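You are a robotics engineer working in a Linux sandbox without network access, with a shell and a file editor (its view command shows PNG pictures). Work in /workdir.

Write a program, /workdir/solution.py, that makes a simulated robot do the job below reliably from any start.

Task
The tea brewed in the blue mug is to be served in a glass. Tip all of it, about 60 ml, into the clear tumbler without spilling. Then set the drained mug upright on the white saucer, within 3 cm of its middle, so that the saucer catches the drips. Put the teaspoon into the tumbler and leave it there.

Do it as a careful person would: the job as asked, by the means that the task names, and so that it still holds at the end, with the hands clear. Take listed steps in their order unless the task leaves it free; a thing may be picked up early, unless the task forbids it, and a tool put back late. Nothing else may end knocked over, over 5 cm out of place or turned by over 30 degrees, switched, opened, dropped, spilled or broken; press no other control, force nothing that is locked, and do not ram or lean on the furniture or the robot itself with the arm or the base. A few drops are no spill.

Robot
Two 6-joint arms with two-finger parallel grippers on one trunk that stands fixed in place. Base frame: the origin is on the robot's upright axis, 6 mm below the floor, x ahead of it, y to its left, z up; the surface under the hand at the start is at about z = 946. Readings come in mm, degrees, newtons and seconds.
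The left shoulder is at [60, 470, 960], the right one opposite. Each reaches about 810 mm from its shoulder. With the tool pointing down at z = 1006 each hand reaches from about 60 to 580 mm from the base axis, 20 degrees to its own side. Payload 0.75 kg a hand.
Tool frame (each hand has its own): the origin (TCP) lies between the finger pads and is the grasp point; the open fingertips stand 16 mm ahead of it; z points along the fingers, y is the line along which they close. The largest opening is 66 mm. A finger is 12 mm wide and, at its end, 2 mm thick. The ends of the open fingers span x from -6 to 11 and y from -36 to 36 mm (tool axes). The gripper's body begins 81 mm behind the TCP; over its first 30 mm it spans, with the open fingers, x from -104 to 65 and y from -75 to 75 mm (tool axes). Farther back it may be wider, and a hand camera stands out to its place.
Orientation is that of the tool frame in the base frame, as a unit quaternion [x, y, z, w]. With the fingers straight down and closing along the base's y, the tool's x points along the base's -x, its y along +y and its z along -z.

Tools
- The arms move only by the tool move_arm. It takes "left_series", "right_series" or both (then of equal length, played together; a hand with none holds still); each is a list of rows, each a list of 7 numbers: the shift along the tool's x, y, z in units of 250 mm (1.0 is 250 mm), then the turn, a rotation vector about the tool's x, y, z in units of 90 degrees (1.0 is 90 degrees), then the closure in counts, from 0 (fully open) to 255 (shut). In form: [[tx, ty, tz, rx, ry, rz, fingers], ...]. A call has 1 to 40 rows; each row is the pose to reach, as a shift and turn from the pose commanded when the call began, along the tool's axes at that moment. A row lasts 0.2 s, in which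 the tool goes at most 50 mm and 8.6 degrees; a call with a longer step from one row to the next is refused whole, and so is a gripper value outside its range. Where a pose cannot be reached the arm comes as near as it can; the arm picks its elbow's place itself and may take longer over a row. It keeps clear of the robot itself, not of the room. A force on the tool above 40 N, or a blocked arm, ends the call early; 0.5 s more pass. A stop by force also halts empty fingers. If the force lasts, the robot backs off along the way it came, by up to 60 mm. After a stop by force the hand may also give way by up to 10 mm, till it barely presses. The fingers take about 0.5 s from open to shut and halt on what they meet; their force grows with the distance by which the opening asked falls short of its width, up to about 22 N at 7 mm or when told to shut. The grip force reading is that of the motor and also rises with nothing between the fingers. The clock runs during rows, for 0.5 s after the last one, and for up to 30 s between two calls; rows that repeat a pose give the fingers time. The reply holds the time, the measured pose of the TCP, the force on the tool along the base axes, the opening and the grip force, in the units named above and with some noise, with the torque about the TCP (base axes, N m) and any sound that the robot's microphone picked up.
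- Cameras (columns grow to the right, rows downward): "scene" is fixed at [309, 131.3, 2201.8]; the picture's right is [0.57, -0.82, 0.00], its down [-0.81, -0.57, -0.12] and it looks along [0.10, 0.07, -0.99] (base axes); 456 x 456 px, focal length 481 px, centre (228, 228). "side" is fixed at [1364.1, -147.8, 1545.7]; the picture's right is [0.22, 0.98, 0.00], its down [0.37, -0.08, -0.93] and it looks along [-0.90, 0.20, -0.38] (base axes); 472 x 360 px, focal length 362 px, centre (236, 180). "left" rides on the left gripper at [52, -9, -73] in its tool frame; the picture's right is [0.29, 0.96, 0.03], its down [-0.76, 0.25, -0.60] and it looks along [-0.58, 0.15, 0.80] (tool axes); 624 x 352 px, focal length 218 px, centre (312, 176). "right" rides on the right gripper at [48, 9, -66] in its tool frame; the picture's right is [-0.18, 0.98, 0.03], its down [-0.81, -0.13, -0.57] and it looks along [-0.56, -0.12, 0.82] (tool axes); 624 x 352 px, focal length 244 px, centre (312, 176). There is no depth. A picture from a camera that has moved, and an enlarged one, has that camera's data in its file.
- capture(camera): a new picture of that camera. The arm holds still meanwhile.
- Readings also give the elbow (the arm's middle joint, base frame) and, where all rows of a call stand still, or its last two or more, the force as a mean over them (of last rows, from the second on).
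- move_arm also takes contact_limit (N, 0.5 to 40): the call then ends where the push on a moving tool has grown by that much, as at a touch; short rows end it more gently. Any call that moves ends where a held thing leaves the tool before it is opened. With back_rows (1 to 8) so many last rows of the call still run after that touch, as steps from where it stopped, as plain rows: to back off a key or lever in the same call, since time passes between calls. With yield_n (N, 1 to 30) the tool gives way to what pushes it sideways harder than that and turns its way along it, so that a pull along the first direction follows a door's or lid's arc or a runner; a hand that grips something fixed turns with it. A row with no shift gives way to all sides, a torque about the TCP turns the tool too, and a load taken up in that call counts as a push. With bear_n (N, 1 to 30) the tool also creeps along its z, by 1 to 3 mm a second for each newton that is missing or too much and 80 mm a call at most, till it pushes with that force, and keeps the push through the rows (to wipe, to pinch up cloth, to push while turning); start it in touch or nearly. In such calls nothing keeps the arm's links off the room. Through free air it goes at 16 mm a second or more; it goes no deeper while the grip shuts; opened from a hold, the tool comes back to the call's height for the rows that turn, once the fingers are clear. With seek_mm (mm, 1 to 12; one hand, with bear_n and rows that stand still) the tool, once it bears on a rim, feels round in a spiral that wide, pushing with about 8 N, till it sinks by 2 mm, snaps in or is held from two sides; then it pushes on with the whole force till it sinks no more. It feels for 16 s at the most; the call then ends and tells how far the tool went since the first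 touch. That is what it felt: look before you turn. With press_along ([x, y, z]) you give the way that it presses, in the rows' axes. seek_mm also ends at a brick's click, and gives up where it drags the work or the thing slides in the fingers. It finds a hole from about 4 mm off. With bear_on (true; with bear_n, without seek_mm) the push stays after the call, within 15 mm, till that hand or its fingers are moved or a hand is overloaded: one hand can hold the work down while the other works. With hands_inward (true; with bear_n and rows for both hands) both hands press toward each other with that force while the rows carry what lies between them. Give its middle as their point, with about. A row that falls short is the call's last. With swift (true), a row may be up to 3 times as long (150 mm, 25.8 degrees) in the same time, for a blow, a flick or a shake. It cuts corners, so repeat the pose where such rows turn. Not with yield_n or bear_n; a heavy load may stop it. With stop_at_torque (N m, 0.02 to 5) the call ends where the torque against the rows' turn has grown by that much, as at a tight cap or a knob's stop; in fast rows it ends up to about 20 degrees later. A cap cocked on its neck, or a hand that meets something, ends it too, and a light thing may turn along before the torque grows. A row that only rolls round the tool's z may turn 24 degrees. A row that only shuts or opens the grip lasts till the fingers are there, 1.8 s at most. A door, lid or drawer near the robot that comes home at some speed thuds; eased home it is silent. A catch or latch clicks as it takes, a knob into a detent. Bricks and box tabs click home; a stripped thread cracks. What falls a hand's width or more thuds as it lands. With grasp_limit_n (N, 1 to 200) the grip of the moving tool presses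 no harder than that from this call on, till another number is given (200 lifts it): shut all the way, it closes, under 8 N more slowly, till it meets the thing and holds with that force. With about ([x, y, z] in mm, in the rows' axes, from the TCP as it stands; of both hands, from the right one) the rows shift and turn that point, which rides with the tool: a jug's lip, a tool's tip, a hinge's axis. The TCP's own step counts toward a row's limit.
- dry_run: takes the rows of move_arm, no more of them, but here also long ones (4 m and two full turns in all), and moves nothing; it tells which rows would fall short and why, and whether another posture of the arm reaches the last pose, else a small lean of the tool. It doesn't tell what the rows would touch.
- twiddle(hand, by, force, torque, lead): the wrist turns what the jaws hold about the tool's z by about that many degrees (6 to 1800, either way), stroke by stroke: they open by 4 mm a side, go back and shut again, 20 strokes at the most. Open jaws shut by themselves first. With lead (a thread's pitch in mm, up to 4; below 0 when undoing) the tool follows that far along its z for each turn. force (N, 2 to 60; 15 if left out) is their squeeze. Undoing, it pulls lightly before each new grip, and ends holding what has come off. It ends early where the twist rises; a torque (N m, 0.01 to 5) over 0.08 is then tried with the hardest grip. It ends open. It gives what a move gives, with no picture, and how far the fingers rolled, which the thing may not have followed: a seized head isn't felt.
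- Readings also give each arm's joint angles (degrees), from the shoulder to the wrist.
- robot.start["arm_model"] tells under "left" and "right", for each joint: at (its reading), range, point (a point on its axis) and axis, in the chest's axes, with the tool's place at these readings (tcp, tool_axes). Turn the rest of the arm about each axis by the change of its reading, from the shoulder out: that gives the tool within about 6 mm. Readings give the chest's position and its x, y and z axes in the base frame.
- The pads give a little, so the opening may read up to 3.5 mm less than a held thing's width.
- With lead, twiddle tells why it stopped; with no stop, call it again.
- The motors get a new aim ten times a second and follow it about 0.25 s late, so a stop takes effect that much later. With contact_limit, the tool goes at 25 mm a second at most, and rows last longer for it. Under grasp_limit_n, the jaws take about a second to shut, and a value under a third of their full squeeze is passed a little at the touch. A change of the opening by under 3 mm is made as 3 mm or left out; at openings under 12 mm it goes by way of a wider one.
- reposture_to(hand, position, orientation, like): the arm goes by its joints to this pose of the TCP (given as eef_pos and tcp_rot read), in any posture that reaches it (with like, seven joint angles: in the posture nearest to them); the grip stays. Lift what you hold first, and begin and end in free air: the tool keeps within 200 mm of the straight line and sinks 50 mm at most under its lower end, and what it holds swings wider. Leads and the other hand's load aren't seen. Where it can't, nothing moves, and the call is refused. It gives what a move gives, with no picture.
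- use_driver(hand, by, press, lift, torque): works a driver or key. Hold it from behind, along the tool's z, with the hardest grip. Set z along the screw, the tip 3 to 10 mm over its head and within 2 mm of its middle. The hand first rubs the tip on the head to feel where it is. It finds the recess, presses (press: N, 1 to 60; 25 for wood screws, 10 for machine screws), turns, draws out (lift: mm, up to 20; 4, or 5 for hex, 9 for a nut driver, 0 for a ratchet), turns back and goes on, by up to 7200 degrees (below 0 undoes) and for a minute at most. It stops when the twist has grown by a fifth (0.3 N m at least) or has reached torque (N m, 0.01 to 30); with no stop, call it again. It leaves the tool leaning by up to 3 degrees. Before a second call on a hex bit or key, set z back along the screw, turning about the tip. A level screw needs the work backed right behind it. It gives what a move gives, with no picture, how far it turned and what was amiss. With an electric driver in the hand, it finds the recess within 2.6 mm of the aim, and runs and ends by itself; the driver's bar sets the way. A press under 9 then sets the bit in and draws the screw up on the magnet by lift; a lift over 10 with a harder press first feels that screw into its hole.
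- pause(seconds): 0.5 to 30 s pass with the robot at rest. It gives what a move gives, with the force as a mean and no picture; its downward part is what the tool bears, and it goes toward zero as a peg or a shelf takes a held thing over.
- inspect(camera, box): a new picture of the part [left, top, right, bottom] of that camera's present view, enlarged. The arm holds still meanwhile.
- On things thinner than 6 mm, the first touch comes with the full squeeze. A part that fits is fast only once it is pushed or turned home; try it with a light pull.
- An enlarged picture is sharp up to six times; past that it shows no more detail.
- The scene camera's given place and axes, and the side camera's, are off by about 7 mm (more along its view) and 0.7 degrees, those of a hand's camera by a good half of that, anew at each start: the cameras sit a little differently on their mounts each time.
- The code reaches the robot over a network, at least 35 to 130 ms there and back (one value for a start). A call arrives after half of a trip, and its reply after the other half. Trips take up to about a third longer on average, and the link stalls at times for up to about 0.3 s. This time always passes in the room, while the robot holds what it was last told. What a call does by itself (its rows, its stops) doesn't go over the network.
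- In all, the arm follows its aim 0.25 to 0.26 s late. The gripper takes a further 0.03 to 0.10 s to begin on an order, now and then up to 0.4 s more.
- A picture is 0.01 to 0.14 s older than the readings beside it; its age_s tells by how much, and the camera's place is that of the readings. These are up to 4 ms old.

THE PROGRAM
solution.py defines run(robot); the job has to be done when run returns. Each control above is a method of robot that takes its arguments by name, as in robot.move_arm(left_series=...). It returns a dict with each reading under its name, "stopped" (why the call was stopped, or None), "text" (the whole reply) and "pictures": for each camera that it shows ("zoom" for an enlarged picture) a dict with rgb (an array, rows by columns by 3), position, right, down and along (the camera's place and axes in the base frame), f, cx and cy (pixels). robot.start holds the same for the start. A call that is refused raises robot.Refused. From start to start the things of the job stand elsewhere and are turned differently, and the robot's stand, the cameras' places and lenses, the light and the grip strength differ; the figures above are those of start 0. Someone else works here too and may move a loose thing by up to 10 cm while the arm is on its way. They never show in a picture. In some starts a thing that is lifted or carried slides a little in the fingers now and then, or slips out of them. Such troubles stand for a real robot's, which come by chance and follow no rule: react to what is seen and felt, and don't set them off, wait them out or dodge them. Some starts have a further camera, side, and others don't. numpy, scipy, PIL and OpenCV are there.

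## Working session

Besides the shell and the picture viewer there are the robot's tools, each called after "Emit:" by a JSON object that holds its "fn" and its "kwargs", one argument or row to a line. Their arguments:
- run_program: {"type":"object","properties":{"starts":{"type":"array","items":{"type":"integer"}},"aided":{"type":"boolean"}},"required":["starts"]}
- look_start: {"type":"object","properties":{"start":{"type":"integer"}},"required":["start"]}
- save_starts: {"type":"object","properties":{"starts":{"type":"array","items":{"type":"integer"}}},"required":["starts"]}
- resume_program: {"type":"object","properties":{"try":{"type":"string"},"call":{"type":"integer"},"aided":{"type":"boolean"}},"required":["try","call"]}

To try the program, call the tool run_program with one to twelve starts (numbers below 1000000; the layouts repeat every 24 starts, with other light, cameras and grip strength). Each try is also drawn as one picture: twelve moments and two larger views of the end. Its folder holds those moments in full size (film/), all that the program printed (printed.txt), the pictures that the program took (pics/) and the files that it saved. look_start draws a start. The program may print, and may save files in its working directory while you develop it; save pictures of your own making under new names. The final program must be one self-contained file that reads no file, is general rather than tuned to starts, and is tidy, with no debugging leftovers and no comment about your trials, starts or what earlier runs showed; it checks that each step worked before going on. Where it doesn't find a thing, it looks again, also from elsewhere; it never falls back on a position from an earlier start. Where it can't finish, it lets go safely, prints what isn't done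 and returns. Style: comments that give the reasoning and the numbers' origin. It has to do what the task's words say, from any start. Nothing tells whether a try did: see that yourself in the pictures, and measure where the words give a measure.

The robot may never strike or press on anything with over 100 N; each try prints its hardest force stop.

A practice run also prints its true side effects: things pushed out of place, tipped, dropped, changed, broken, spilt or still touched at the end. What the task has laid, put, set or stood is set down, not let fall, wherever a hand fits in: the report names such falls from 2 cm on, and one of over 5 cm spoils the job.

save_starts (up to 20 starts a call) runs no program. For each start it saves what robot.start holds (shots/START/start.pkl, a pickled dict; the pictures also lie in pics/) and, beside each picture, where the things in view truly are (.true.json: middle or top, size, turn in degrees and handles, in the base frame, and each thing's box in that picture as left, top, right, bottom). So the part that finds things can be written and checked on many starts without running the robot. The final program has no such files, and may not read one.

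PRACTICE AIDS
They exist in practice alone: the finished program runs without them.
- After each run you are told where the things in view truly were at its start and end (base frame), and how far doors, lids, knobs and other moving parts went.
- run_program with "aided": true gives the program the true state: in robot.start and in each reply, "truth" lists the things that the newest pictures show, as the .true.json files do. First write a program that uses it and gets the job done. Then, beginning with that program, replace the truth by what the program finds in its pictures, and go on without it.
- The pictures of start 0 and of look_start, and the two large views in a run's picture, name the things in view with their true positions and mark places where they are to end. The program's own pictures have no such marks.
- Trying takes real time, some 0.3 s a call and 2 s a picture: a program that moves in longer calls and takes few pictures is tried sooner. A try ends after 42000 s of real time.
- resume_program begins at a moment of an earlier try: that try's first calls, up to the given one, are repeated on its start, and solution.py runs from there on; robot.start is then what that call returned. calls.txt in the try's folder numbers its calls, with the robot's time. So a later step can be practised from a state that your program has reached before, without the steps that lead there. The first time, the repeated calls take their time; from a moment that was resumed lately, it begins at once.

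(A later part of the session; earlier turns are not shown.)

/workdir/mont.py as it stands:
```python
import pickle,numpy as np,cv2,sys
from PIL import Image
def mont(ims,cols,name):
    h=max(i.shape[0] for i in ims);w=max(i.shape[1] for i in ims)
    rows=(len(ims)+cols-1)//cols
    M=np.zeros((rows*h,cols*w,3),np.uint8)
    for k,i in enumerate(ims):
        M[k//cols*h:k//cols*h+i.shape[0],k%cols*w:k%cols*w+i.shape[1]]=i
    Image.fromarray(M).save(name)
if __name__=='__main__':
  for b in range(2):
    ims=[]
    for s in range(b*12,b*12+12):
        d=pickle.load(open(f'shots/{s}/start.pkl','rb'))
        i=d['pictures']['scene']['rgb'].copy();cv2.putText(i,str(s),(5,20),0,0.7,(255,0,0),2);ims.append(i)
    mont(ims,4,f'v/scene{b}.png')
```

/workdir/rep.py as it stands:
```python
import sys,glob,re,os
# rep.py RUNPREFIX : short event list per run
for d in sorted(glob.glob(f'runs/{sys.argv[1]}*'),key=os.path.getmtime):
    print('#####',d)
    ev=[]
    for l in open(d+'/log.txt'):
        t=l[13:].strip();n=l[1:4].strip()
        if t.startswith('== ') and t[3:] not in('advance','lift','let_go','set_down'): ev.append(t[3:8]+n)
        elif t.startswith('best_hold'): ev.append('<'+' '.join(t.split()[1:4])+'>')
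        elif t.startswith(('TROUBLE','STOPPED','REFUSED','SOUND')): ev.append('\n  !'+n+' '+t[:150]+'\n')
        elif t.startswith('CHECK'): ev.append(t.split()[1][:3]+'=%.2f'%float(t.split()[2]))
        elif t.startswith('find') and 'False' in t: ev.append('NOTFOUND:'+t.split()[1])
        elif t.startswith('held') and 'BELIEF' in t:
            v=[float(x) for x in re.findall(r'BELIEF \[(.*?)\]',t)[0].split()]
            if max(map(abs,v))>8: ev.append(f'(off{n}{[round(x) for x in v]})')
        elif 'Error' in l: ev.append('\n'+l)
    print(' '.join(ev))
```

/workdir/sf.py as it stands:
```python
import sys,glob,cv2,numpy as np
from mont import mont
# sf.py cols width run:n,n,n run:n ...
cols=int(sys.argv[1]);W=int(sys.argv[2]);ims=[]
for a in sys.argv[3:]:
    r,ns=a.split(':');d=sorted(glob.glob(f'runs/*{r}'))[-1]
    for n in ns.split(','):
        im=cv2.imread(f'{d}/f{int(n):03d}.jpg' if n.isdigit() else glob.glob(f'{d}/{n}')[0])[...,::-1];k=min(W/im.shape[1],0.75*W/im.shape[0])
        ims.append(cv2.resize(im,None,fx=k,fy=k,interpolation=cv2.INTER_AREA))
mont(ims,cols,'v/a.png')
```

```bash
cd /workdir && python3 rep.py 021; cut -c1-165 runs/021_start6/log.txt | sed -n '/== lift/,$p' | head -90
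```

```text
##### runs/021_start11
surve0 tea=0.65 tea=-0.01 <2.35 left 1> take6 pour31 tea=0.29 stand47 surve68 tea=0.33 tea=0.63 <3.58 left 1> <5.58 left 1> take74 put_i105 surve117 spo=0.40 tea=0.32 tea=0.27 leave122
##### runs/021_start6
surve0 tea=0.66 tea=-0.03 <1.69 right -1> take6 pour30 (off35[-10, -1, 5]) (off38[-8, -4, 3]) (off43[-8, -3, 4]) tea=0.32 move_44 
  !44 TROUBLE in move_to there is no way on with the mug
 recov44 surve45 tea=0.66 tea=0.32 move_49 
  !49 TROUBLE in move_to there is no way on with the mug
 recov49 surve50 tea=0.66 tea=0.34 move_54 
  !54 TROUBLE in move_to there is no way on with the mug
 recov54 surve55 tea=0.66 tea=0.33 move_59 
  !59 TROUBLE in move_to there is no way on with the mug
 recov59 surve60 tea=0.66 tea=0.34 move_64 
  !64 TROUBLE in move_to there is no way on with the mug
 recov64 surve65 tea=0.66 tea=0.34 move_69 
  !69 TROUBLE in move_to there is no way on with the mug
 recov69 surve70 tea=0.66 tea=0.34 move_74 
  !74 TROUBLE in move_to there is no way on with the mug
 recov74 surve75 tea=0.66 tea=0.34 move_79 
  !79 TROUBLE in move_to there is no way on with the mug
 recov79 surve80 tea=0.66 tea=0.34 leave84 move_84 
  !84 TROUBLE in move_to there is no way on with the mug

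##### runs/021_start3
surve0 tea=0.75 tea=0.01 <0.94 left 1> take6 (off26[10, 5, -1]) pour30 tea=0.37 stand46 surve66 tea=0.35 tea=0.52 <5.28 left 1> <3.48 left 1> take72 
  !83 TROUBLE in take the left hand does not see the spoon where it should be
 surve87 tea=0.35 tea=0.52 <3.23 left 1> <3.42 left 1> take93 
  !121 STOPPED move_arm stopped in row 6 (left hand): the held thing left the tool; the commanded pose is now the measured one
 
  !122 TROUBLE in carry the left arm stopped in row 6 (left hand): the held thing left the tool; the commanded pose is now the measured one
 recov122 surve126 tea=0.34 tea=0.52 <2.76 left 1> take132 
  !161 TROUBLE in take the jaws shut to 0.0 mm, which is not the spoon
 surve165 tea=0.35 tea=0.52 <3.31 left 1> <3.11 left 1> take171 put_i204 (off206[1, -25, 6]) (off208[2, -25, 7]) (off209[12, -15, 16]) (off211[16, -15, 15]) surve216 spo=0.57 tea=0.34 tea=0.45 leave221
##### runs/021_start4
surve0 tea=0.76 tea=-0.03 <0.94 left 1> take6 pour30 tea=-0.06 stand46 surve65 tea=0.12 tea=0.48 <3.28 left 1> <3.46 left 1> take71 
  !98 TROUBLE in take the jaws shut to 0.0 mm, which is not the spoon
 surve102 tea=0.12 tea=0.49 <3.24 left 1> <3.46 left 1> take108 
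  !137 TROUBLE in take the jaws shut to 0.0 mm, which is not the spoon
 surve141 tea=0.11 tea=0.49 <2.93 left 1> take147 
  !158 TROUBLE in take the left hand does not see the spoon where it should be
 surve162 tea=0.12 tea=0.49 <3.0 left 1> take168 
  !179 TROUBLE in take the left hand does not see the spoon where it should be
 surve183 tea=0.13 tea=0.49 <3.04 left 1> <3.51 left 1> take189 
  !200 TROUBLE in take the left hand does not see the spoon where it should be
 surve204 tea=0.12 tea=0.49 <3.11 left 1> <3.51 left 1> take210 
  !217 TROUBLE in take the left hand does not see the spoon where it should be
 surve221 tea=0.12 tea=0.48 <3.11 left 1> <3.51 left 1> take227 
  !234 TROUBLE in take the left hand does not see the spoon where it should be
 surve238 tea=0.13 tea=0.48 <3.1 left 1> <3.51 left 1> take244 
  !255 TROUBLE in take the left hand does not see the spoon where it should be
 surve259 tea=0.11 tea=0.49 leave265
[ 25   20.1] == lift
[ 26   21.9]    TRUTH blue mug [646, -444, 1029] -75 22 [968, 1090] [[663, -495, 1038]]
[ 26   21.9]  move r 6 at [658 -484 1045] off [0.9 -1.8 2.6 -1.4 -1.6 0.2] q [-10 19 90 -108 -27 99] w 7.6 
[ 26   21.9]   held mug [658.1 -486.1 1042.6] tilt 2.1 yaw -71.3 TRUE-BELIEF [-2.4 -0.3 2.4]
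[ 27   21.9]   fit 14 lift.sight_mug v1.00 s0.26 blue [-4.1 -1.1 -0.8 0.5 -2.4 2.1]
[ 27   21.9]   held mug [658.1 -486.1 1042.6] tilt 2.1 yaw -71.3 TRUE-BELIEF [-2.4 -0.3 2.4]
[ 28   23.2]    TRUTH blue mug [645, -440, 1027] -74 22 [967, 1088] [[662, -491, 1036]]
[ 28   23.2]  move r 1 at [657 -481 1043] off [-0.3 1.6 0.7 -1.0 -1.0 0.5] q [-10 19 90 -108 -27 100] w 7.6 
[ 28   23.2]   held mug [656.9 -482.6 1040.7] tilt 1.4 yaw -71.0 TRUE-BELIEF [-2.2 0.2 2.3]
[ 29   23.2]   fit 15 confirm.examine v1.00 s0.99 dark [0.1 -0.3 -1.3 0 0 0]
[ 30   25.4]    TRUTH blue mug [592, -445, 1031] -44 22 [970, 1092] [[633, -479, 1041]]
[ 30   25.4]  move r 7 at [625 -469 1045] off [0.7 -0.3 2.5 -0.7 -1.1 -0.2] q [-17 26 79 -111 -63 88] w 7.6 
[ 30   25.4]   held mug [625.6 -470.3 1042.5] tilt 1.3 yaw -40.2 TRUE-BELIEF [0.1 -0.1 5.5]
[ 30   25.4] == pour
[ 31   26.1]    TRUTH blue mug [591, -445, 1030] -43 22 [969, 1090] [[632, -480, 1039]]
[ 31   26.1]  move r 1 at [623 -469 1043] off [-0.8 -0.8 0.5 -0.6 -1.0 0.3] q [-17 26 79 -111 -64 88] w 7.6 
[ 31   26.1]   held mug [624.1 -470.8 1040.5] tilt 1.2 yaw -39.7 TRUE-BELIEF [0.6 -0.6 5.5]
[ 32   26.1]   fit 16 pour.sight_mug v1.00 s0.43 blue [-0.5 0 0.5 1.2 0 0.3]
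[ 32   26.1]   held mug [624.1 -470.8 1040.5] tilt 1.2 yaw -39.7 TRUE-BELIEF [0.6 -0.6 5.5]
[ 33   26.1]   fit 17 confirm.examine v1.00 s0.99 dark [0.1 -0.3 -1.2 0 0 0]
[ 34   30.2]    TRUTH blue mug [568, -425, 1079] -45 49 [997, 1160] [[592, -446, 1123]]
[ 34   30.2]  move r 16 at [583 -434 1127] off [-0.6 1.3 0.3 -0.3 -0.7 0.5] q [-10 4 100 -100 -41 44] w 7.6 
[ 34   30.2]   held mug [585.4 -436.1 1126.0] tilt 45.8 yaw -39.7 TRUE-BELIEF [-0.7 -1.3 4.0]
[ 35   30.2]   fit 18 pour.sight_mug v1.00 s0.59 blue [0.2 0.1 -0.2 -1.3 1.3 0.3]
[ 35   30.2]   learn right d [7.5 -1.2 -0.8 -0.1 0.6 -1.5] res [-0.6 0.4 -1.7 -0.4 0.8 1.0] slip [-0.4 -0.1 2.6 -3.0 20.8 1.2] sc 6.6
[ 35   30.2]   held mug [594.2 -436.4 1124.8] tilt 47.3 yaw -38.5 TRUE-BELIEF [-9.5 -1.0 5.2]
[ 36   30.2]    TRUTH blue mug [568, -425, 1080] -45 49 [998, 1161] [[592, -445, 1124]]
[ 36   30.2]   fit 19 confirm.examine v0.99 s0.97 dark [0 -0.1 0.1 0 0 0]
[ 37   32.9]    TRUTH blue mug [557, -419, 1085] -53 58 [1008, 1163] [[570, -438, 1134]]
[ 37   32.9]  move r 9 at [567 -424 1135] off [0.4 -0.5 -3.9 -0.3 -0.3 0] q [-16 8 105 -76 -64 10] w 7.6 
[ 37   32.9]   held mug [570.6 -424.6 1134.8] tilt 55.5 yaw -39.9 TRUE-BELIEF [-7.9 -4.8 6.2]
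[ 38   32.9]   fit 20 pour.sight_mug v1.00 s0.67 blue [-0.2 1.1 5.7 -1.3 -0.4 -0.8]
[ 38   32.9]   learn right d [0.3 -0.8 2.9 0.4 -0.6 -0.2] res [-0.5 0.9 4.3 -0.5 0.3 0.2] slip [-0.2 -0.2 2.5 -3.0 21.9 0.2] sc 6.1
[ 38   32.9]   held mug [570.9 -425.5 1137.7] tilt 56.5 yaw -40.7 TRUE-BELIEF [-8.2 -3.9 3.3]
[ 39   32.9]   fit 21 confirm.examine v0.82 s0.91 dark [-0.1 -0.1 5.6 0 0 0]
[ 40   41.8]    TRUTH blue mug [532, -398, 1108] -149 92 [1044, 1172] [[520, -397, 1161]]
[ 41   47.0]    TRUTH blue mug [509, -379, 1122] 157 112 [1047, 1197] [[484, -366, 1168]]
[ 41   47.0]  move r 63 at [482 -353 1168] off [-0.9 0.2 2.9 0.5 -0.2 0.2] q [-7 -8 122 -69 -62 -50] w 7.6 
[ 41   47.0]   held mug [484.3 -352.6 1170.7] tilt 111.8 yaw 141.5 TRUE-BELIEF [-7.6 -4.7 4.3]
[ 42   52.5]    TRUTH blue mug [508, -379, 1121] 157 112 [1046, 1196] [[483, -366, 1168]]
[ 43   59.6]    TRUTH blue mug [586, -445, 1031] -45 3 [980, 1082] [[624, -482, 1041]]
[ 43   59.6]  move r 32 at [623 -470 1046] off [0.3 0.1 3.6 -0.8 -1.6 0.1] q [-20 27 92 -81 -70 60] w 7.6 
[ 43   59.6]   held mug [625.2 -470 1043.7] tilt 1.8 yaw -39.9 TRUE-BELIEF [-8.5 -3.4 4.3]
[ 44   59.6]   fit 22 pour.sight_mug v1.00 s0.70 blue [0.5 -0.9 -3.5 0.2 -3.7 0.2]
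[ 44   59.6]   learn right d [-0.3 -7.0 5.4 -0.9 -1.9 0.2] res [0 0 -0.7 -1.3 -0.5 -1.0] slip [-2.1 -0.4 1.0 -1.2 27.9 -5.3] sc 6.8
[ 44   59.6]   held mug [624.0 -478.5 1051.4] tilt 10.7 yaw -39.8 TRUE-BELIEF [-7.3 5.1 -3.4]
[ 44   59.6] CHECK tea_shows 0.322054386138916
[ 44   59.6] == advance
[ 44   59.6] == move_to
[ 44   59.6] TROUBLE in move_to there is no way on with the mug
[ 44   59.6] == recover
[ 45   61.0]    TRUTH blue mug [586, -445, 1030] -45 4 [978, 1082] [[623, -483, 1040]]
[ 45   61.0]  move r 1 at [622 -478 1051] off [-0.5 -0.5 -0.5 -0.5 -0.7 0.1] q [-20 28 92 -81 -70 59] w 7.6 
[ 45   61.0]   held mug [623.5 -479.0 1050.9] tilt 11.4 yaw -39.8 TRUE-BELIEF [-7.8 4.6 -3.9]
[ 45   61.0] == survey
[ 47   61.0]   fit 23 find.examine v0.79 s1.00 pale [-0.1 -0.6 0.3 0 0 0]
[ 47   61.0] find saucer ('[384.6 -543.0 940.0]', '0', 'above', '0.3')
[ 48   61.0]   fit 24 find.examine v1.00 s0.93 dark [0.1 -0.7 -0.8 0 0 0]
[ 48   61.0] find glass ('[484.7 -352.4 940.0]', '0', 'above', '-0.8')
[ 49   61.0]   fit 25 find.examine v1.00 s0.93 detail [0.3 0.2 3.3 0 0 0.4]
[ 49   61.0] find spoon ('[365.0 -215.2 940.0]', '-171.6', 'above', '3.3')
[ 49   61.0]   tea in mug
[ 49   61.0] CHECK tea_shows 0.6567258834838867
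[ 49   61.0]   tea in glass
[ 49   61.0] CHECK tea_shows 0.31623411178588867
[ 49   61.0] == advance
[ 49   61.0] == move_to
[ 49   61.0] TROUBLE in move_to there is no way on with the mug
[ 49   61.0] == recover
[ 50   66.1]    TRUTH blue mug [585, -445, 1156] -45 5 [1103, 1210] [[622, -482, 1168]]
[ 50   66.1]  move r 14 at [620 -477 1180] off [-1.5 0.7 -0.3 -0.4 -1.3 0.1] q [-20 20 79 -89 -68 80] w 7.6 
[ 50   66.1] == survey
[ 51   66.1]    TRUTH blue mug [585, -445, 1157] -45 5 [1103, 1210] [[622, -482, 1168]]
[ 52   66.1]   fit 26 find.examine v1.00 s1.00 pale [-0.3 -0.7 -1.3 0 0 0]
[ 52   66.1] find saucer ('[384.7 -542.8 940.0]', '0', 'above', '-1.3')
[ 53   66.1]   fit 27 find.examine v1.00 s0.96 dark [0.1 -0.6 -0.5 0 0 0]
[ 53   66.1] find glass ('[484.7 -352.4 940.0]', '0', 'above', '-0.5')
[ 54   66.1]    TRUTH blue mug [585, -445, 1156] -44 5 [1103, 1210] [[622, -482, 1168]]
[ 54   66.1]   fit 28 find.examine v1.00 s0.92 detail [0.2 0.2 2.9 0 0 0.4]
[ 54   66.1] find spoon ('[364.9 -215.2 940.0]', '-171.6', 'above', '2.9')
[ 54   66.1]   tea in mug
[ 54   66.1] CHECK tea_shows 0.6567258834838867
[ 54   66.1]   tea in glass
[ 54   66.1] CHECK tea_shows 0.3386673927307129
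[ 54   66.1] == advance
[ 54   66.1] == move_to
[ 54   66.1] TROUBLE in move_to there is no way on with the mug
[ 54   66.1] == recover
[ 55   68.8]    TRUTH blue mug [585, -445, 1155] -44 6 [1100, 1210] [[622, -482, 1168]]
[ 55   68.8]  move r 2 at [620 -477 1179] off [0 0 -0.5 -0.8 -0.9 0.1] q [-20 20 79 -89 -68 79] w 7.2 
```

View /workdir/runs/021_start6/film.png

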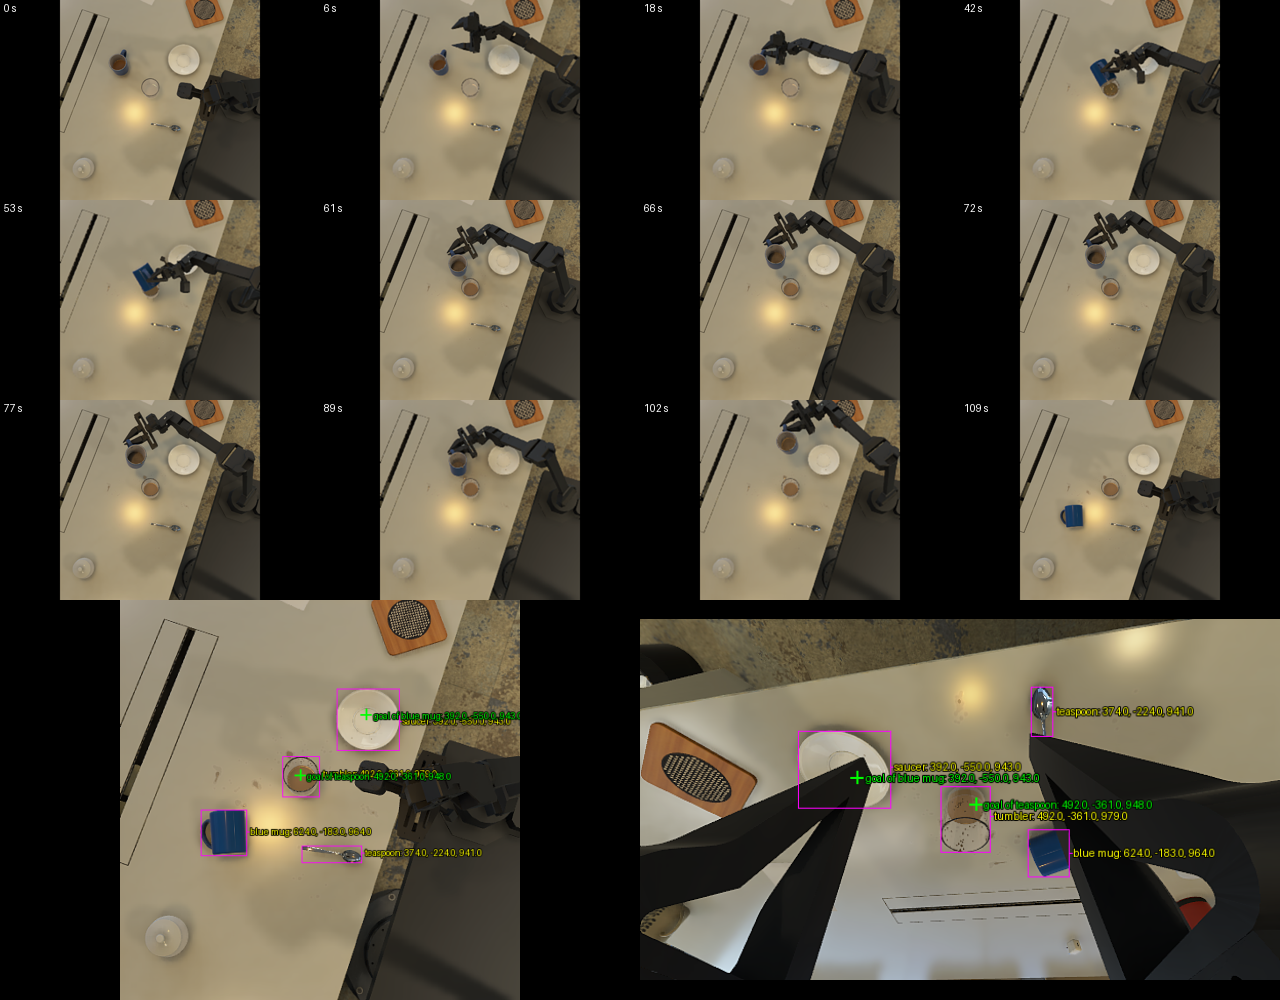

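```bash
cd /workdir && grep -h -E "best_hold.*mug" runs/021_start*/log.txt; for s in 3 4 6 11; do grep -E "learn.*slip \[" runs/021_start$s/log.txt | sed 's/.*slip//' | head -8 | tr '\n' ' '; echo; done; cut -c1-165 runs/021_start6/log.txt | sed -n '/== leave/,$p' | head -50; python3 sf.py 4 400 021_start6:14,16,18,20,22 021_start3:14,18,20
```

```text
[  6    0.0] best_hold 2.35 left 1 mug p[72 1 58] z[0 0.9 -0.44] x[0 -0.44 -0.9] serves=True
[  6    0.0] best_hold 0.94 left 1 mug p[72 0 59] z[0 0.83 -0.56] x[0 -0.56 -0.83] serves=True
[  6    0.0] best_hold 0.94 left 1 mug p[72 0 59] z[0 0.83 -0.56] x[0 -0.56 -0.83] serves=True
[  6    0.0] best_hold 1.69 right -1 mug p[72 1 58] z[0 0.9 -0.44] x[0 -0.44 -0.9] serves=True
 [-1.2 0 1.3 0.2 6.5 -7.3] sc 5.0  [-1.7 0 2.8 2.5 -2.1 -8.2] sc 5.2  [-2.1 -0.1 4.5 1.7 11.0 -8.1] sc 6.4  [-2.4 0 5.2 1.0 12.0 -7.9] sc 6.4  [-2.7 0 5.2 0.8 12.1 -8.0] sc 6.1  [0 0 0 0 0 0.0] sc 6.7  [0 0 0 0 0 0.0] sc 6.6 
 [-0.9 0 0.9 -1.0 1.3 -4.9] sc 5.0  [-1.1 0 1.1 -0.5 6.1 -8.5] sc 5.4  [-1.5 0.1 1.1 -0.6 5.7 -7.9] sc 5.8  [-1.5 0.2 1.4 -0.1 5.9 -7.6] sc 5.9  [-1.4 0.2 2.0 0.6 8.9 -7.6] sc 5.9  [-1.3 0.2 2.1 0.2 8.6 -7.0] sc 6.3  [-1.1 0.2 2.3 0.3 8.6 -7.0] sc 6.0 
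 [-0.4 -0.1 2.6 -3.0 20.8 1.2] sc 6.6  [-0.2 -0.2 2.5 -3.0 21.9 0.2] sc 6.1  [-2.1 -0.4 1.0 -1.2 27.9 -5.3] sc 6.8 
 [-0.2 0 0.2 0.3 0.9 0.5] sc 6.1  [-0.4 0.1 0.2 -1.6 3.2 0.8] sc 5.6  [-0.6 0 0.1 -1.5 3.7 -0.4] sc 5.9  [-0.7 0 0.1 -1.7 4.1 -0.6] sc 5.6  [-0.2 0 0.4 0.6 12.2 -2.2] sc 5.4  [-0.6 -0.1 0.4 0.4 9.5 -2.2] sc 6.3  [-0.8 -0.1 0.7 0.5 9.4 -2.0] sc 5.9 
[ 84   82.6] == leave
[ 84   82.6] == move_to
[ 84   82.6] TROUBLE in move_to there is no way on with the mug
[ 84   82.6] == set_down
[ 85   89.0]    TRUTH blue mug [594, -459, 994] -44 10 [936, 1053] [[632, -498, 996]]
[ 85   89.0]  move r 22 at [630 -493 1007] off [-0.3 1.4 -0.8 -0.5 -0.4 0.4] q [-21 36 90 -76 -75 62] w 7.2 
[ 86   90.0]    TRUTH blue mug [594, -459, 995] -44 10 [936, 1053] [[632, -498, 996]]
[ 86   90.0]  move r 2 at [631 -493 1007] off [-0.1 0.9 3.5 -0.2 -0.6 0.3] q [-21 36 90 -75 -76 61] w 7.2 T
[ 87   91.4]    TRUTH blue mug [595, -460, 995] -44 10 [937, 1054] [[633, -499, 997]]
[ 87   91.4]  move r 4 at [632 -494 1008] off [1.0 -0.2 8.2 -0.1 -1.2 0.2] q [-21 36 89 -75 -76 61] w 7.2 T
[ 88   92.2]    TRUTH blue mug [596, -461, 996] -44 10 [938, 1054] [[634, -499, 999]]
[ 88   92.2] == let_go
[ 89   94.1]    TRUTH blue mug [591, -471, 986] -36 7 [932, 1041] [[633, -502, 1000]]
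[ 89   94.1]  move r 6 at [631 -495 1010] off [2.3 2.5 9.6 0 -1.3 0.3] q [-22 37 89 -75 -77 59] w 10.0 T
[ 90   95.5]    TRUTH blue mug [593, -471, 984] -36 3 [933, 1035] [[636, -502, 995]]
[ 90   95.5]  open 13.5 14.8
[ 91   96.7]    TRUTH blue mug [594, -470, 983] -34 3 [933, 1034] [[638, -499, 994]]
[ 91   96.7]  open 18.0 17.6
[ 92   98.5]    TRUTH blue mug [580, -489, 982] -57 2 [933, 1032] [[609, -534, 992]]
[ 92   98.5]  move r 6 at [603 -528 1011] off [1.7 2.0 3.5 0.3 -0.3 0] q [-27 35 93 -76 -82 58] w 18.0 
[ 93  101.6]    TRUTH blue mug [555, -525, 1140] -63 11 [1081, 1200] [[580, -570, 1157]]
[ 93  101.6]  move r 13 at [575 -561 1174] off [0.2 -2.2 -5.8 -0.2 -0.3 0.0] q [-32 20 83 -83 -82 83] w 19.2 
[ 94  103.9]    TRUTH blue mug [557, -524, 1122] -73 52 [1047, 1197] [[564, -549, 1170]]
[ 94  103.9]  open 66.0 66.0
[ 95  108.6]    TRUTH blue mug [624, -183, 964] 23 89 [903, 1025] [[671, -172, 940]]
[ 95  108.6]  swing r at [255 -332 1235] off [-0.9 -1.0 2.2 0.4 -0.7 -0.2] q [35 -14 71 0 122 39]
[ 95  108.6] END
```

View /workdir/v/a.png

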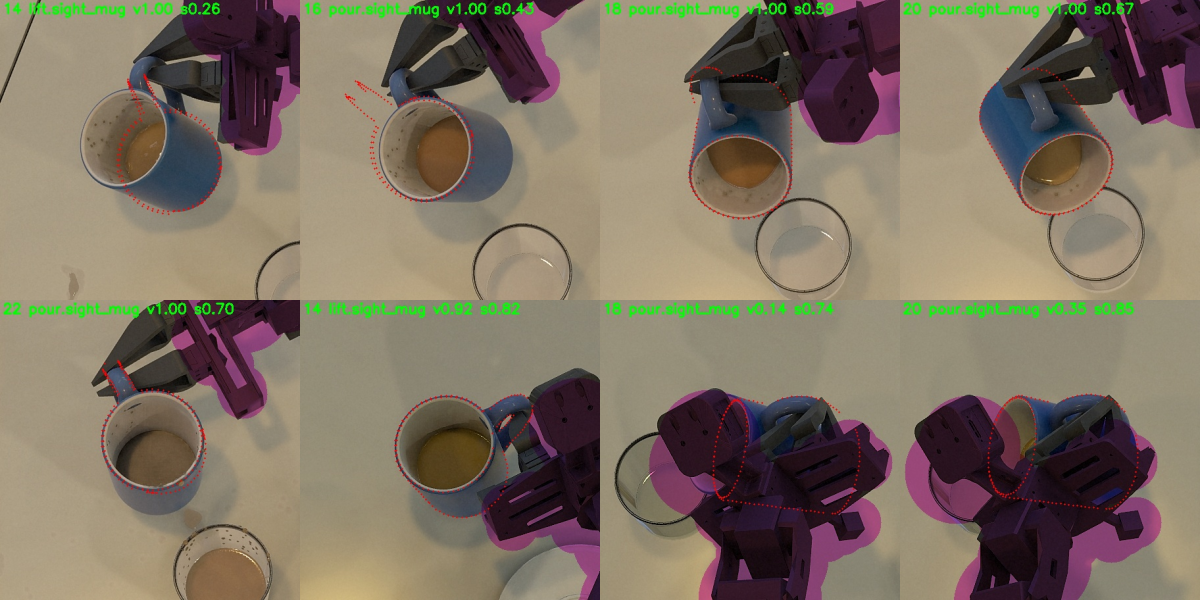

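```bash
cd /workdir && cat > lg.sh <<'EOF'
#!/bin/sh
# lg.sh RUN FROM TO [grep -v pattern]
awk -v a=$2 -v b=$3 '{n=substr($0,2,3)+0} n>=a&&n<=b' $(ls -d runs/*$1 | tail -1)/log.txt | grep -v -E "${4:-tea in|CHECK tea|find\.|confirm\.}" | sed -E 's/^\[ *([0-9]+) +[0-9.]+\]/\1/' | cut -c1-150
EOF
chmod +x lg.sh; ./lg.sh 021_start4 71 98; ./lg.sh 021_start4 147 158;  python3 sf.py 3 520 021_start4:31,33,35,37,61,63
```

```text
71 find spoon ('[345.1 846.0 940.0]', '-82.7', 'above', '0.4')
71 == advance
71 best_hold 3.28 left 1 spoon p[-41 -4 20] z[0.47 0.23 -0.85] x[-0.88 0.12 -0.45] serves=True
71 best_hold 3.46 left 1 spoon p[-11 -2 18] z[0 0.24 -0.97] x[1.0 0 0.0] serves=False
71 == take
72  swing l at [269 768 1178] off [0.4 0.6 -1.5 -0.1 0.2 0.3] q [70 4 66 -32 115 124]
73  move l 10 at [293 841 1078] off [-1.4 -1.7 1.2 -0.4 -0.2 -0.1] q [70 17 68 -30 102 133] w 66.0 
75   fit 34 approach.sight_ahead v0.50 s0.65 detail [-1.0 0.4 -1.4 -1.3 -0.1 2.0]
75   learn left d [0.9 -0.7 0.9 0.9 -0.8 -2.0] res [0.9 -0.3 -1.1 -0.3 -0.8 0] slip  sc 4.7
76  move l 5 at [307 879 1028] off [-0.2 -0.7 1.5 -0.1 -0.5 -0.2] q [71 25 65 -30 98 133] w 66.0 
78   fit 36 approach.sight_ahead v0.87 s0.72 detail [-1.4 3.7 1.7 -2.0 2.2 1.2]
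78   learn left d [-0.5 -2.0 -1.0 0.8 -0.4 -0.9] res [-1.6 1.9 1.6 -1.2 1.7 0.3] slip  sc 3.5
79  open 28.0 27.9
80  move l 3 at [314 896 997] off [-0.3 0 -1.2 -0.1 -0.4 -0.4] q [70 31 61 -30 96 133] w 27.9 
82   fit 38 approach.sight_ahead v0.72 s0.80 detail [-2.4 0.8 4.1 1.5 -1.3 3.4]
82   learn left d [-0.2 0.1 1.0 0.1 0 -0.7] res [0.3 0.6 -0.3 1.6 -1.3 2.7] slip  sc 2.7
83  move l 2 at [320 892 984] off [-0.7 0 -1.6 -0.5 0 -0.3] q [69 31 64 -29 94 133] w 27.9 
85   fit 40 approach.sight_ahead v0.74 s0.83 detail [-1.7 0.5 3.7 1.5 -0.9 2.3]
85   learn left d [-0.2 0 0.1 -0.2 0 -0.4] res [0.7 0.3 -0.6 1.4 -0.9 1.9] slip  sc 2.3
86  move l 3 at [334 884 971] off [0.3 0 -1.0 -0.6 0.1 -0.6] q [68 31 67 -30 90 132] w 27.9 
87  move l 2 at [335 885 968] off [0.6 0.7 1.0 -0.3 0.1 -0.3] q [68 31 67 -29 90 133] w 27.9 T
88  move l 3 at [335 885 967] off [1.0 0.9 3.6 -0.1 0 -0.4] q [68 31 68 -30 89 133] w 27.9 T
89  move l 4 at [335 884 962] off [0.6 0.3 2.3 -0.1 -0.1 -0.1] q [68 30 69 -30 88 133] w 27.9 T
90  move l 3 at [335 885 962] off [0.6 0.7 6.3 -0.2 -0.2 0.0] q [68 31 69 -30 88 133] w 27.9 T
92  open 16.0 16.1
93  move l 2 at [335 884 960] off [0.8 0.4 2.4 -0.3 -0.1 0.1] q [68 31 69 -30 88 133] w 15.9 T
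94  move l 3 at [335 885 960] off [0.8 1.4 6.1 -0.2 -0.7 0.3] q [68 31 69 -30 87 134] w 15.5 T
96    TRUTH teaspoon [345, 844, 954] -83 3 [946, 962] [[343, 863, 954]]
96  open 0.0 0.0
98    TRUTH teaspoon [346, 844, 954] -83 0 [947, 961] [[343, 863, 954]]
98  open 28.0 26.9
98 TROUBLE in take the jaws shut to 0.0 mm, which is not the spoon
147 find spoon ('[358.7 847.0 940.0]', '-79.2', 'above', '6.1')
147 == advance
147 best_hold 2.93 left 1 spoon p[-37 -4 19] z[0.24 0.25 -0.94] x[-0.97 0.06 -0.23] serves=True
147 == take
148  swing l at [270 753 1178] off [0.5 0.6 -1.8 -0.2 0 0.4] q [64 2 66 -21 114 136]
149  move l 10 at [306 834 1076] off [-1.2 0.7 -0.5 -0.5 -0.2 0.6] q [64 16 67 -19 100 142] w 66.0 
151   fit 60 approach.sight_ahead v0.61 s0.64 detail [-0.5 2.1 4.0 -0.5 1.1 -4.7]
151   learn left d [-0.6 3.3 1.3 0 -0.1 2.3] res [1.5 -1.3 -3.0 -0.6 1.0 -2.5] slip  sc 4.7
152  move l 5 at [326 869 1030] off [1.1 -1.9 1.8 -0.1 0 -0.1] q [63 25 63 -19 97 145] w 66.0 
154   fit 62 approach.sight_ahead v0.87 s0.48 detail [-0.7 -0.6 0.3 -1.4 1.7 -1.9]
155  open 28.0 27.9
156  move l 3 at [335 890 1003] off [0.1 -0.8 1.3 0 -0.2 -0.2] q [63 30 59 -19 95 146] w 27.9 
158   fit 64 approach.sight_ahead v1.00 s0.53 detail [0.5 0.5 3.7 -0.8 0.8 1.4]
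158 TROUBLE in take the left hand does not see the spoon where it should be
```

View /workdir/v/a.png

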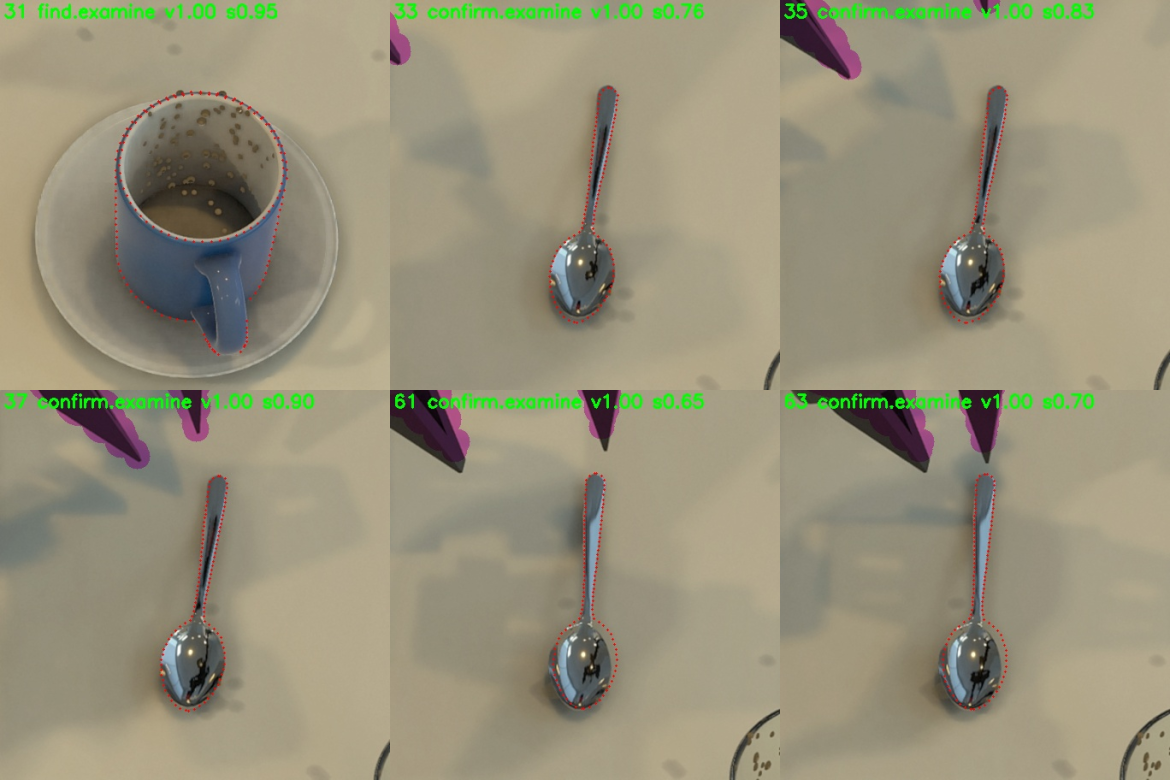

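```bash
cd /workdir && python3 sf.py 2 624 021_start4:34,36,40,60,62,64;  ./lg.sh 021_start3 72 83 'tea|find\.|move'; ./lg.sh 021_start3 106 122; ./lg.sh 021_start3 147 161;  ./lg.sh 021_start3 186 212; grep best_hold runs/021_start3/log.txt runs/021_start11/log.txt | cut -c35-
```

```text
72 find spoon ('[565.6 629.0 940.0]', '167.5', 'above', '11.8')
72 == advance
72 best_hold 5.28 left 1 spoon p[-33 4 18] z[0 -0.26 -0.97] x[-1.0 0 0] serves=True
72 best_hold 3.48 left 1 spoon p[-8 0 17] z[-0.24 0 -0.97] x[0.97 0 -0.24] serves=False
72 == take
73  swing l at [433 579 1179] off [1.0 0.1 -0.7 -0.1 0 -0.3] q [12 0 68 9 97 -130]
76   fit 33 confirm.examine v0.00 s0.00 detail [0 0 0 0 0 0.0]
76   fit 34 approach.sight_ahead v0.85 s0.83 detail [-0.2 -6.8 21.6 1.9 2.9 5.6]
76   learn left d [0.7 -0.9 0.7 0.3 0.5 -4.0] res [-1.2 2.6 -6.0 2.0 3.5 1.6] slip  sc 4.5
79   fit 35 confirm.examine v0.00 s0.00 detail [0 0 0 0 0 0.0]
79   fit 36 approach.sight_ahead v1.00 s0.87 detail [0.7 1.5 -2.7 1.5 0.6 0.6]
79   learn left d [-1.6 2.1 -1.5 -0.4 -0.1 -0.3] res [0.3 -0.1 0.3 1.0 0.5 0.3] slip  sc 2.0
80  open 28.0 28.1
83   fit 37 confirm.examine v0.00 s0.00 detail [0 0 0 0 0 0.0]
83   fit 38 approach.sight_ahead v0.85 s0.19 detail [-1.4 1.3 0.8 -0.3 -0.2 2.1]
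83 TROUBLE in take the left hand does not see the spoon where it should be
107   fit 51 approach.sight_ahead v0.81 s0.69 detail [-1.6 -1.0 -0.1 0 -1.9 2.0]
107   learn left d [0.6 -0.3 0.8 0.1 0.3 -0.4] res [-0.1 0.1 -0.1 0.1 -1.6 1.6] slip  sc 1.9
108  move l 2 at [522 678 968] off [0.4 -0.2 -0.2 0 0.4 -0.1] q [24 28 65 0 82 -149] w 28.1 
109  move l 2 at [521 679 963] off [-0.8 0.1 -1.2 -0.2 0.5 0.0] q [24 28 66 0 82 -149] w 28.1 T
110  move l 2 at [521 678 959] off [-0.7 -0.1 -0.7 -0.3 0.4 0.0] q [25 29 67 0 81 -149] w 28.1 T
111  move l 2 at [521 678 954] off [-0.8 -0.2 -1.6 -0.2 0.3 0.0] q [25 29 68 0 80 -149] w 28.1 T
112  move l 2 at [521 679 954] off [-0.3 0.1 2.0 -0.1 0.3 0.0] q [24 29 68 0 80 -149] w 28.1 T
113  move l 3 at [522 679 954] off [-0.1 0.2 5.9 0 -0.1 0.0] q [25 28 68 0 79 -149] w 28.3 T
115  open 16.0 16.1
116  move l 2 at [523 679 954] off [1.3 0.3 3.8 0.1 -0.5 0.0] q [24 28 68 0 79 -149] w 16.1 T
117  move l 4 at [524 680 954] off [2.1 1.1 7.4 0.5 -0.8 0.0] q [24 28 68 0 78 -149] w 16.1 T
119    TRUTH teaspoon [493, 685, 953] 165 13 [942, 963] [[511, 680, 953]]
119  open 0.0 7.0
120 == lift
121    TRUTH teaspoon [488, 691, 953] 161 0 [946, 960] [[507, 684, 952]]
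121 STOPPED move_arm stopped in row 6 (left hand): the held thing left the tool; the commanded pose is now the measured one
122  move l 7 at [509 690 992] off [7.7 -2.3 -9.4 0.2 -0.8 0.0] q [26 25 66 0 84 -147] w 0.0 
122 TROUBLE in carry the left arm stopped in row 6 (left hand): the held thing left the tool; the commanded pose is now the measured one
122 == recover
147  move l 2 at [524 676 968] off [-0.1 -0.6 -1.8 -0.2 0.5 0] q [16 30 64 20 85 25] w 27.8 
148  move l 1 at [524 677 969] off [-0.3 -0.2 -0.8 -0.1 0.3 0.2] q [16 30 64 20 85 25] w 27.8 
149  move l 2 at [524 677 966] off [-0.8 0.4 0.3 -0.1 0.2 0.0] q [16 30 65 20 84 25] w 27.8 T
150  move l 2 at [524 677 962] off [-1.0 0.2 -0.3 -0.1 0.3 -0.2] q [16 30 66 20 84 25] w 27.8 T
151  move l 2 at [524 677 958] off [-0.7 0.1 0.2 -0.1 0.3 -0.1] q [16 30 66 20 83 25] w 27.8 T
152  move l 2 at [524 677 956] off [-0.1 0.3 1.6 -0.1 0.1 -0.1] q [16 30 67 20 83 25] w 27.8 T
153  move l 3 at [525 677 955] off [0.2 0.5 5.2 0.4 0.2 -0.4] q [16 30 67 20 82 25] w 27.8 T
155  open 16.0 15.9
156  move l 2 at [525 678 954] off [0.6 0.8 2.3 0.4 0.1 -0.3] q [16 30 67 20 82 24] w 15.9 T
157  move l 3 at [525 678 953] off [0.4 0.8 5.2 0.3 0 -0.2] q [16 30 67 20 82 24] w 15.9 T
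159    TRUTH teaspoon [490, 698, 953] 171 18 [941, 965] [[509, 695, 953]]
159  open 0.0 0.0
161  open 28.0 28.1
161 TROUBLE in take the jaws shut to 0.0 mm, which is not the spoon
186  move l 2 at [519 694 965] off [-0.8 -1.0 -3.4 -0.2 0.7 0.2] q [26 31 62 0 85 -150] w 28.1 
187  move l 1 at [521 696 966] off [0.8 0.7 -2.2 0.2 0 0.2] q [27 30 62 0 84 -150] w 28.1 
188  move l 1 at [519 695 969] off [-0.7 0.1 0.5 0.1 -0.2 0.2] q [27 30 63 -1 84 -150] w 28.1 
189  move l 2 at [519 694 964] off [-1.0 -0.9 0.3 0 -0.1 0.1] q [26 30 63 -1 83 -150] w 28.1 T
190  move l 2 at [519 694 960] off [-1.2 -1.0 -0.1 0 -0.1 0.1] q [26 30 64 -1 83 -150] w 28.1 T
191  move l 2 at [519 694 957] off [-1.2 -1.2 0.6 -0.1 0 0.1] q [26 30 64 -1 82 -150] w 28.1 T
192  move l 3 at [519 694 953] off [-0.6 -0.9 0.7 0 -0.2 0.1] q [26 30 65 -1 81 -150] w 28.1 T
193  move l 3 at [519 694 952] off [-0.5 -0.7 3.9 0 -0.3 0.0] q [27 30 65 -1 81 -150] w 28.3 T
194  move l 4 at [519 694 952] off [-0.5 -0.7 7.9 0.1 -0.4 0.0] q [27 30 66 -1 81 -150] w 28.3 T
196  open 16.0 16.4
197  move l 2 at [522 696 952] off [2.1 0.9 3.5 0.2 -0.5 -0.1] q [27 31 65 -1 81 -150] w 16.6 T
198  move l 4 at [522 696 952] off [1.9 0.6 7.6 0.6 -1.0 -0.1] q [26 30 65 -1 80 -150] w 16.1 T
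200    TRUTH teaspoon [490, 699, 953] 172 18 [941, 965] [[509, 697, 953]]
200  open 0.0 7.0
201 == lift
202    TRUTH teaspoon [463, 699, 1002] 172 18 [991, 1013] [[483, 696, 1002]]
202  move l 7 at [496 696 1002] off [1.1 0 0.8 0.3 -0.7 -0.1] q [28 24 65 -1 86 -148] w 7.0 
202   held spoon [463.5 702.4 992.5] tilt 0.7 yaw 168.8 TRUE-BELIEF [-2.7 -1.0 3.5]
204    TRUTH teaspoon [586, 411, 1144] 157 83 [1073, 1215] [[589, 410, 1163]]
204  move l 23 at [585 417 1170] off [-1.2 -1.3 -0.5 0 -0.1 -0.2] q [12 3 97 -89 48 -90] w 7.0 
204   held spoon [588.2 414.5 1135.5] tilt 82.0 yaw 139.2 TRUE-BELIEF [-4.5 -1.1 2.5]
204 == put_in_glass
205    TRUTH teaspoon [587, 411, 1146] 156 83 [1075, 1217] [[590, 410, 1165]]
205  move l 1 at [586 417 1171] off [-0.1 -1.3 1.2 0 -0.6 -0.2] q [12 3 97 -89 48 -89] w 7.0 
205   held spoon [589.7 414.5 1137.3] tilt 82.4 yaw 136.7 TRUE-BELIEF [-4.9 -1.1 2.7]
206   fit 79 put_in_glass.sight_fingers v0.98 s0.71 dark [-0.8 -0.5 -0.2 0.4 2.1 -3.7]
206   learn left d [-5.1 24.6 -3.4 -1.4 1.9 3.2] res [-2.3 2.6 0.6 1.7 0.1 -6.9] slip [0 0 0 0 0 0.0] sc 6.7
206   held spoon [583.7 438.5 1133.9] tilt 81.8 yaw 155.7 TRUE-BELIEF [1.1 -25.1 6.1]
208    TRUTH teaspoon [593, 389, 1112] 141 83 [1041, 1182] [[596, 387, 1131]]
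208  move l 5 at [585 419 1133] off [-0.7 0.4 -2.5 -0.1 0 0.2] q [9 6 100 -95 49 -79] w 7.0 
208   held spoon [588.8 416.2 1098.6] tilt 82.1 yaw 140.8 TRUE-BELIEF [2.0 -24.8 7.4]
209    TRUTH teaspoon [593, 389, 1111] 142 83 [1041, 1182] [[596, 387, 1131]]
209   fit 81 put_in_glass.sight_fingers v1.00 s0.70 dark [0.5 -0.3 0.2 0.1 0 2.1]
209   learn left d [-9.8 -11.2 -9.1 1.8 1.1 -1.2] res [-11.1 -5.9 6.3 -1.7 -1.1 3.4] slip [0 0 0 0 0 0.0] sc 6.6
209   held spoon [578.2 406.0 1089.4] tilt 80.1 yaw 135.7 TRUE-BELIEF [12.5 -14.6 15.6]
211    TRUTH teaspoon [613, 395, 1038] 143 75 [968, 1108] [[618, 391, 1057]]
211  move l 19 at [597 410 1052] off [1.0 -0.3 2.2 -0.5 -0.8 -0.4] q [8 13 99 -89 44 -80] w 7.0 
211   held spoon [594.8 411.9 1017.3] tilt 70.9 yaw 139.2 TRUE-BELIEF [16.0 -14.6 14.7]
211 == let_go
212    TRUTH teaspoon [595, 412, 1013] 150 54 [952, 1074] [[605, 406, 1028]]
212  open 28.0 27.8
0] best_hold 0.94 left 1 mug p[72 0 59] z[0 0.83 -0.56] x[0 -0.56 -0.83] serves=True
8] best_hold 5.28 left 1 spoon p[-33 4 18] z[0 -0.26 -0.97] x[-1.0 0 0] serves=True
8] best_hold 3.48 left 1 spoon p[-8 0 17] z[-0.24 0 -0.97] x[0.97 0 -0.24] serves=False
7] best_hold 3.23 left 1 spoon p[-33 0 16] z[0 0 -1.0] x[-1.0 0 0] serves=True
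7] best_hold 3.42 left 1 spoon p[-11 0 16] z[0 0 -1.0] x[1.0 0 0.0] serves=False
1] best_hold 2.76 left 1 spoon p[-42 4 18] z[0.24 -0.25 -0.94] x[0.97 0.06 0.23] serves=True
4] best_hold 3.31 left 1 spoon p[-33 0 16] z[0 0 -1.0] x[-1.0 0 0] serves=True
4] best_hold 3.11 left 1 spoon p[-11 0 16] z[0 0 -1.0] x[1.0 0 0.0] serves=False
.0] best_hold 2.35 left 1 mug p[72 1 58] z[0 0.9 -0.44] x[0 -0.44 -0.9] serves=True
.4] best_hold 3.58 left 1 spoon p[-45 0 15] z[0.47 0 -0.88] x[0.88 0 0.47] serves=True
.4] best_hold 5.58 left 1 spoon p[-40 0 18] z[0.47 0 -0.88] x[-0.88 0 -0.47] serves=True
```

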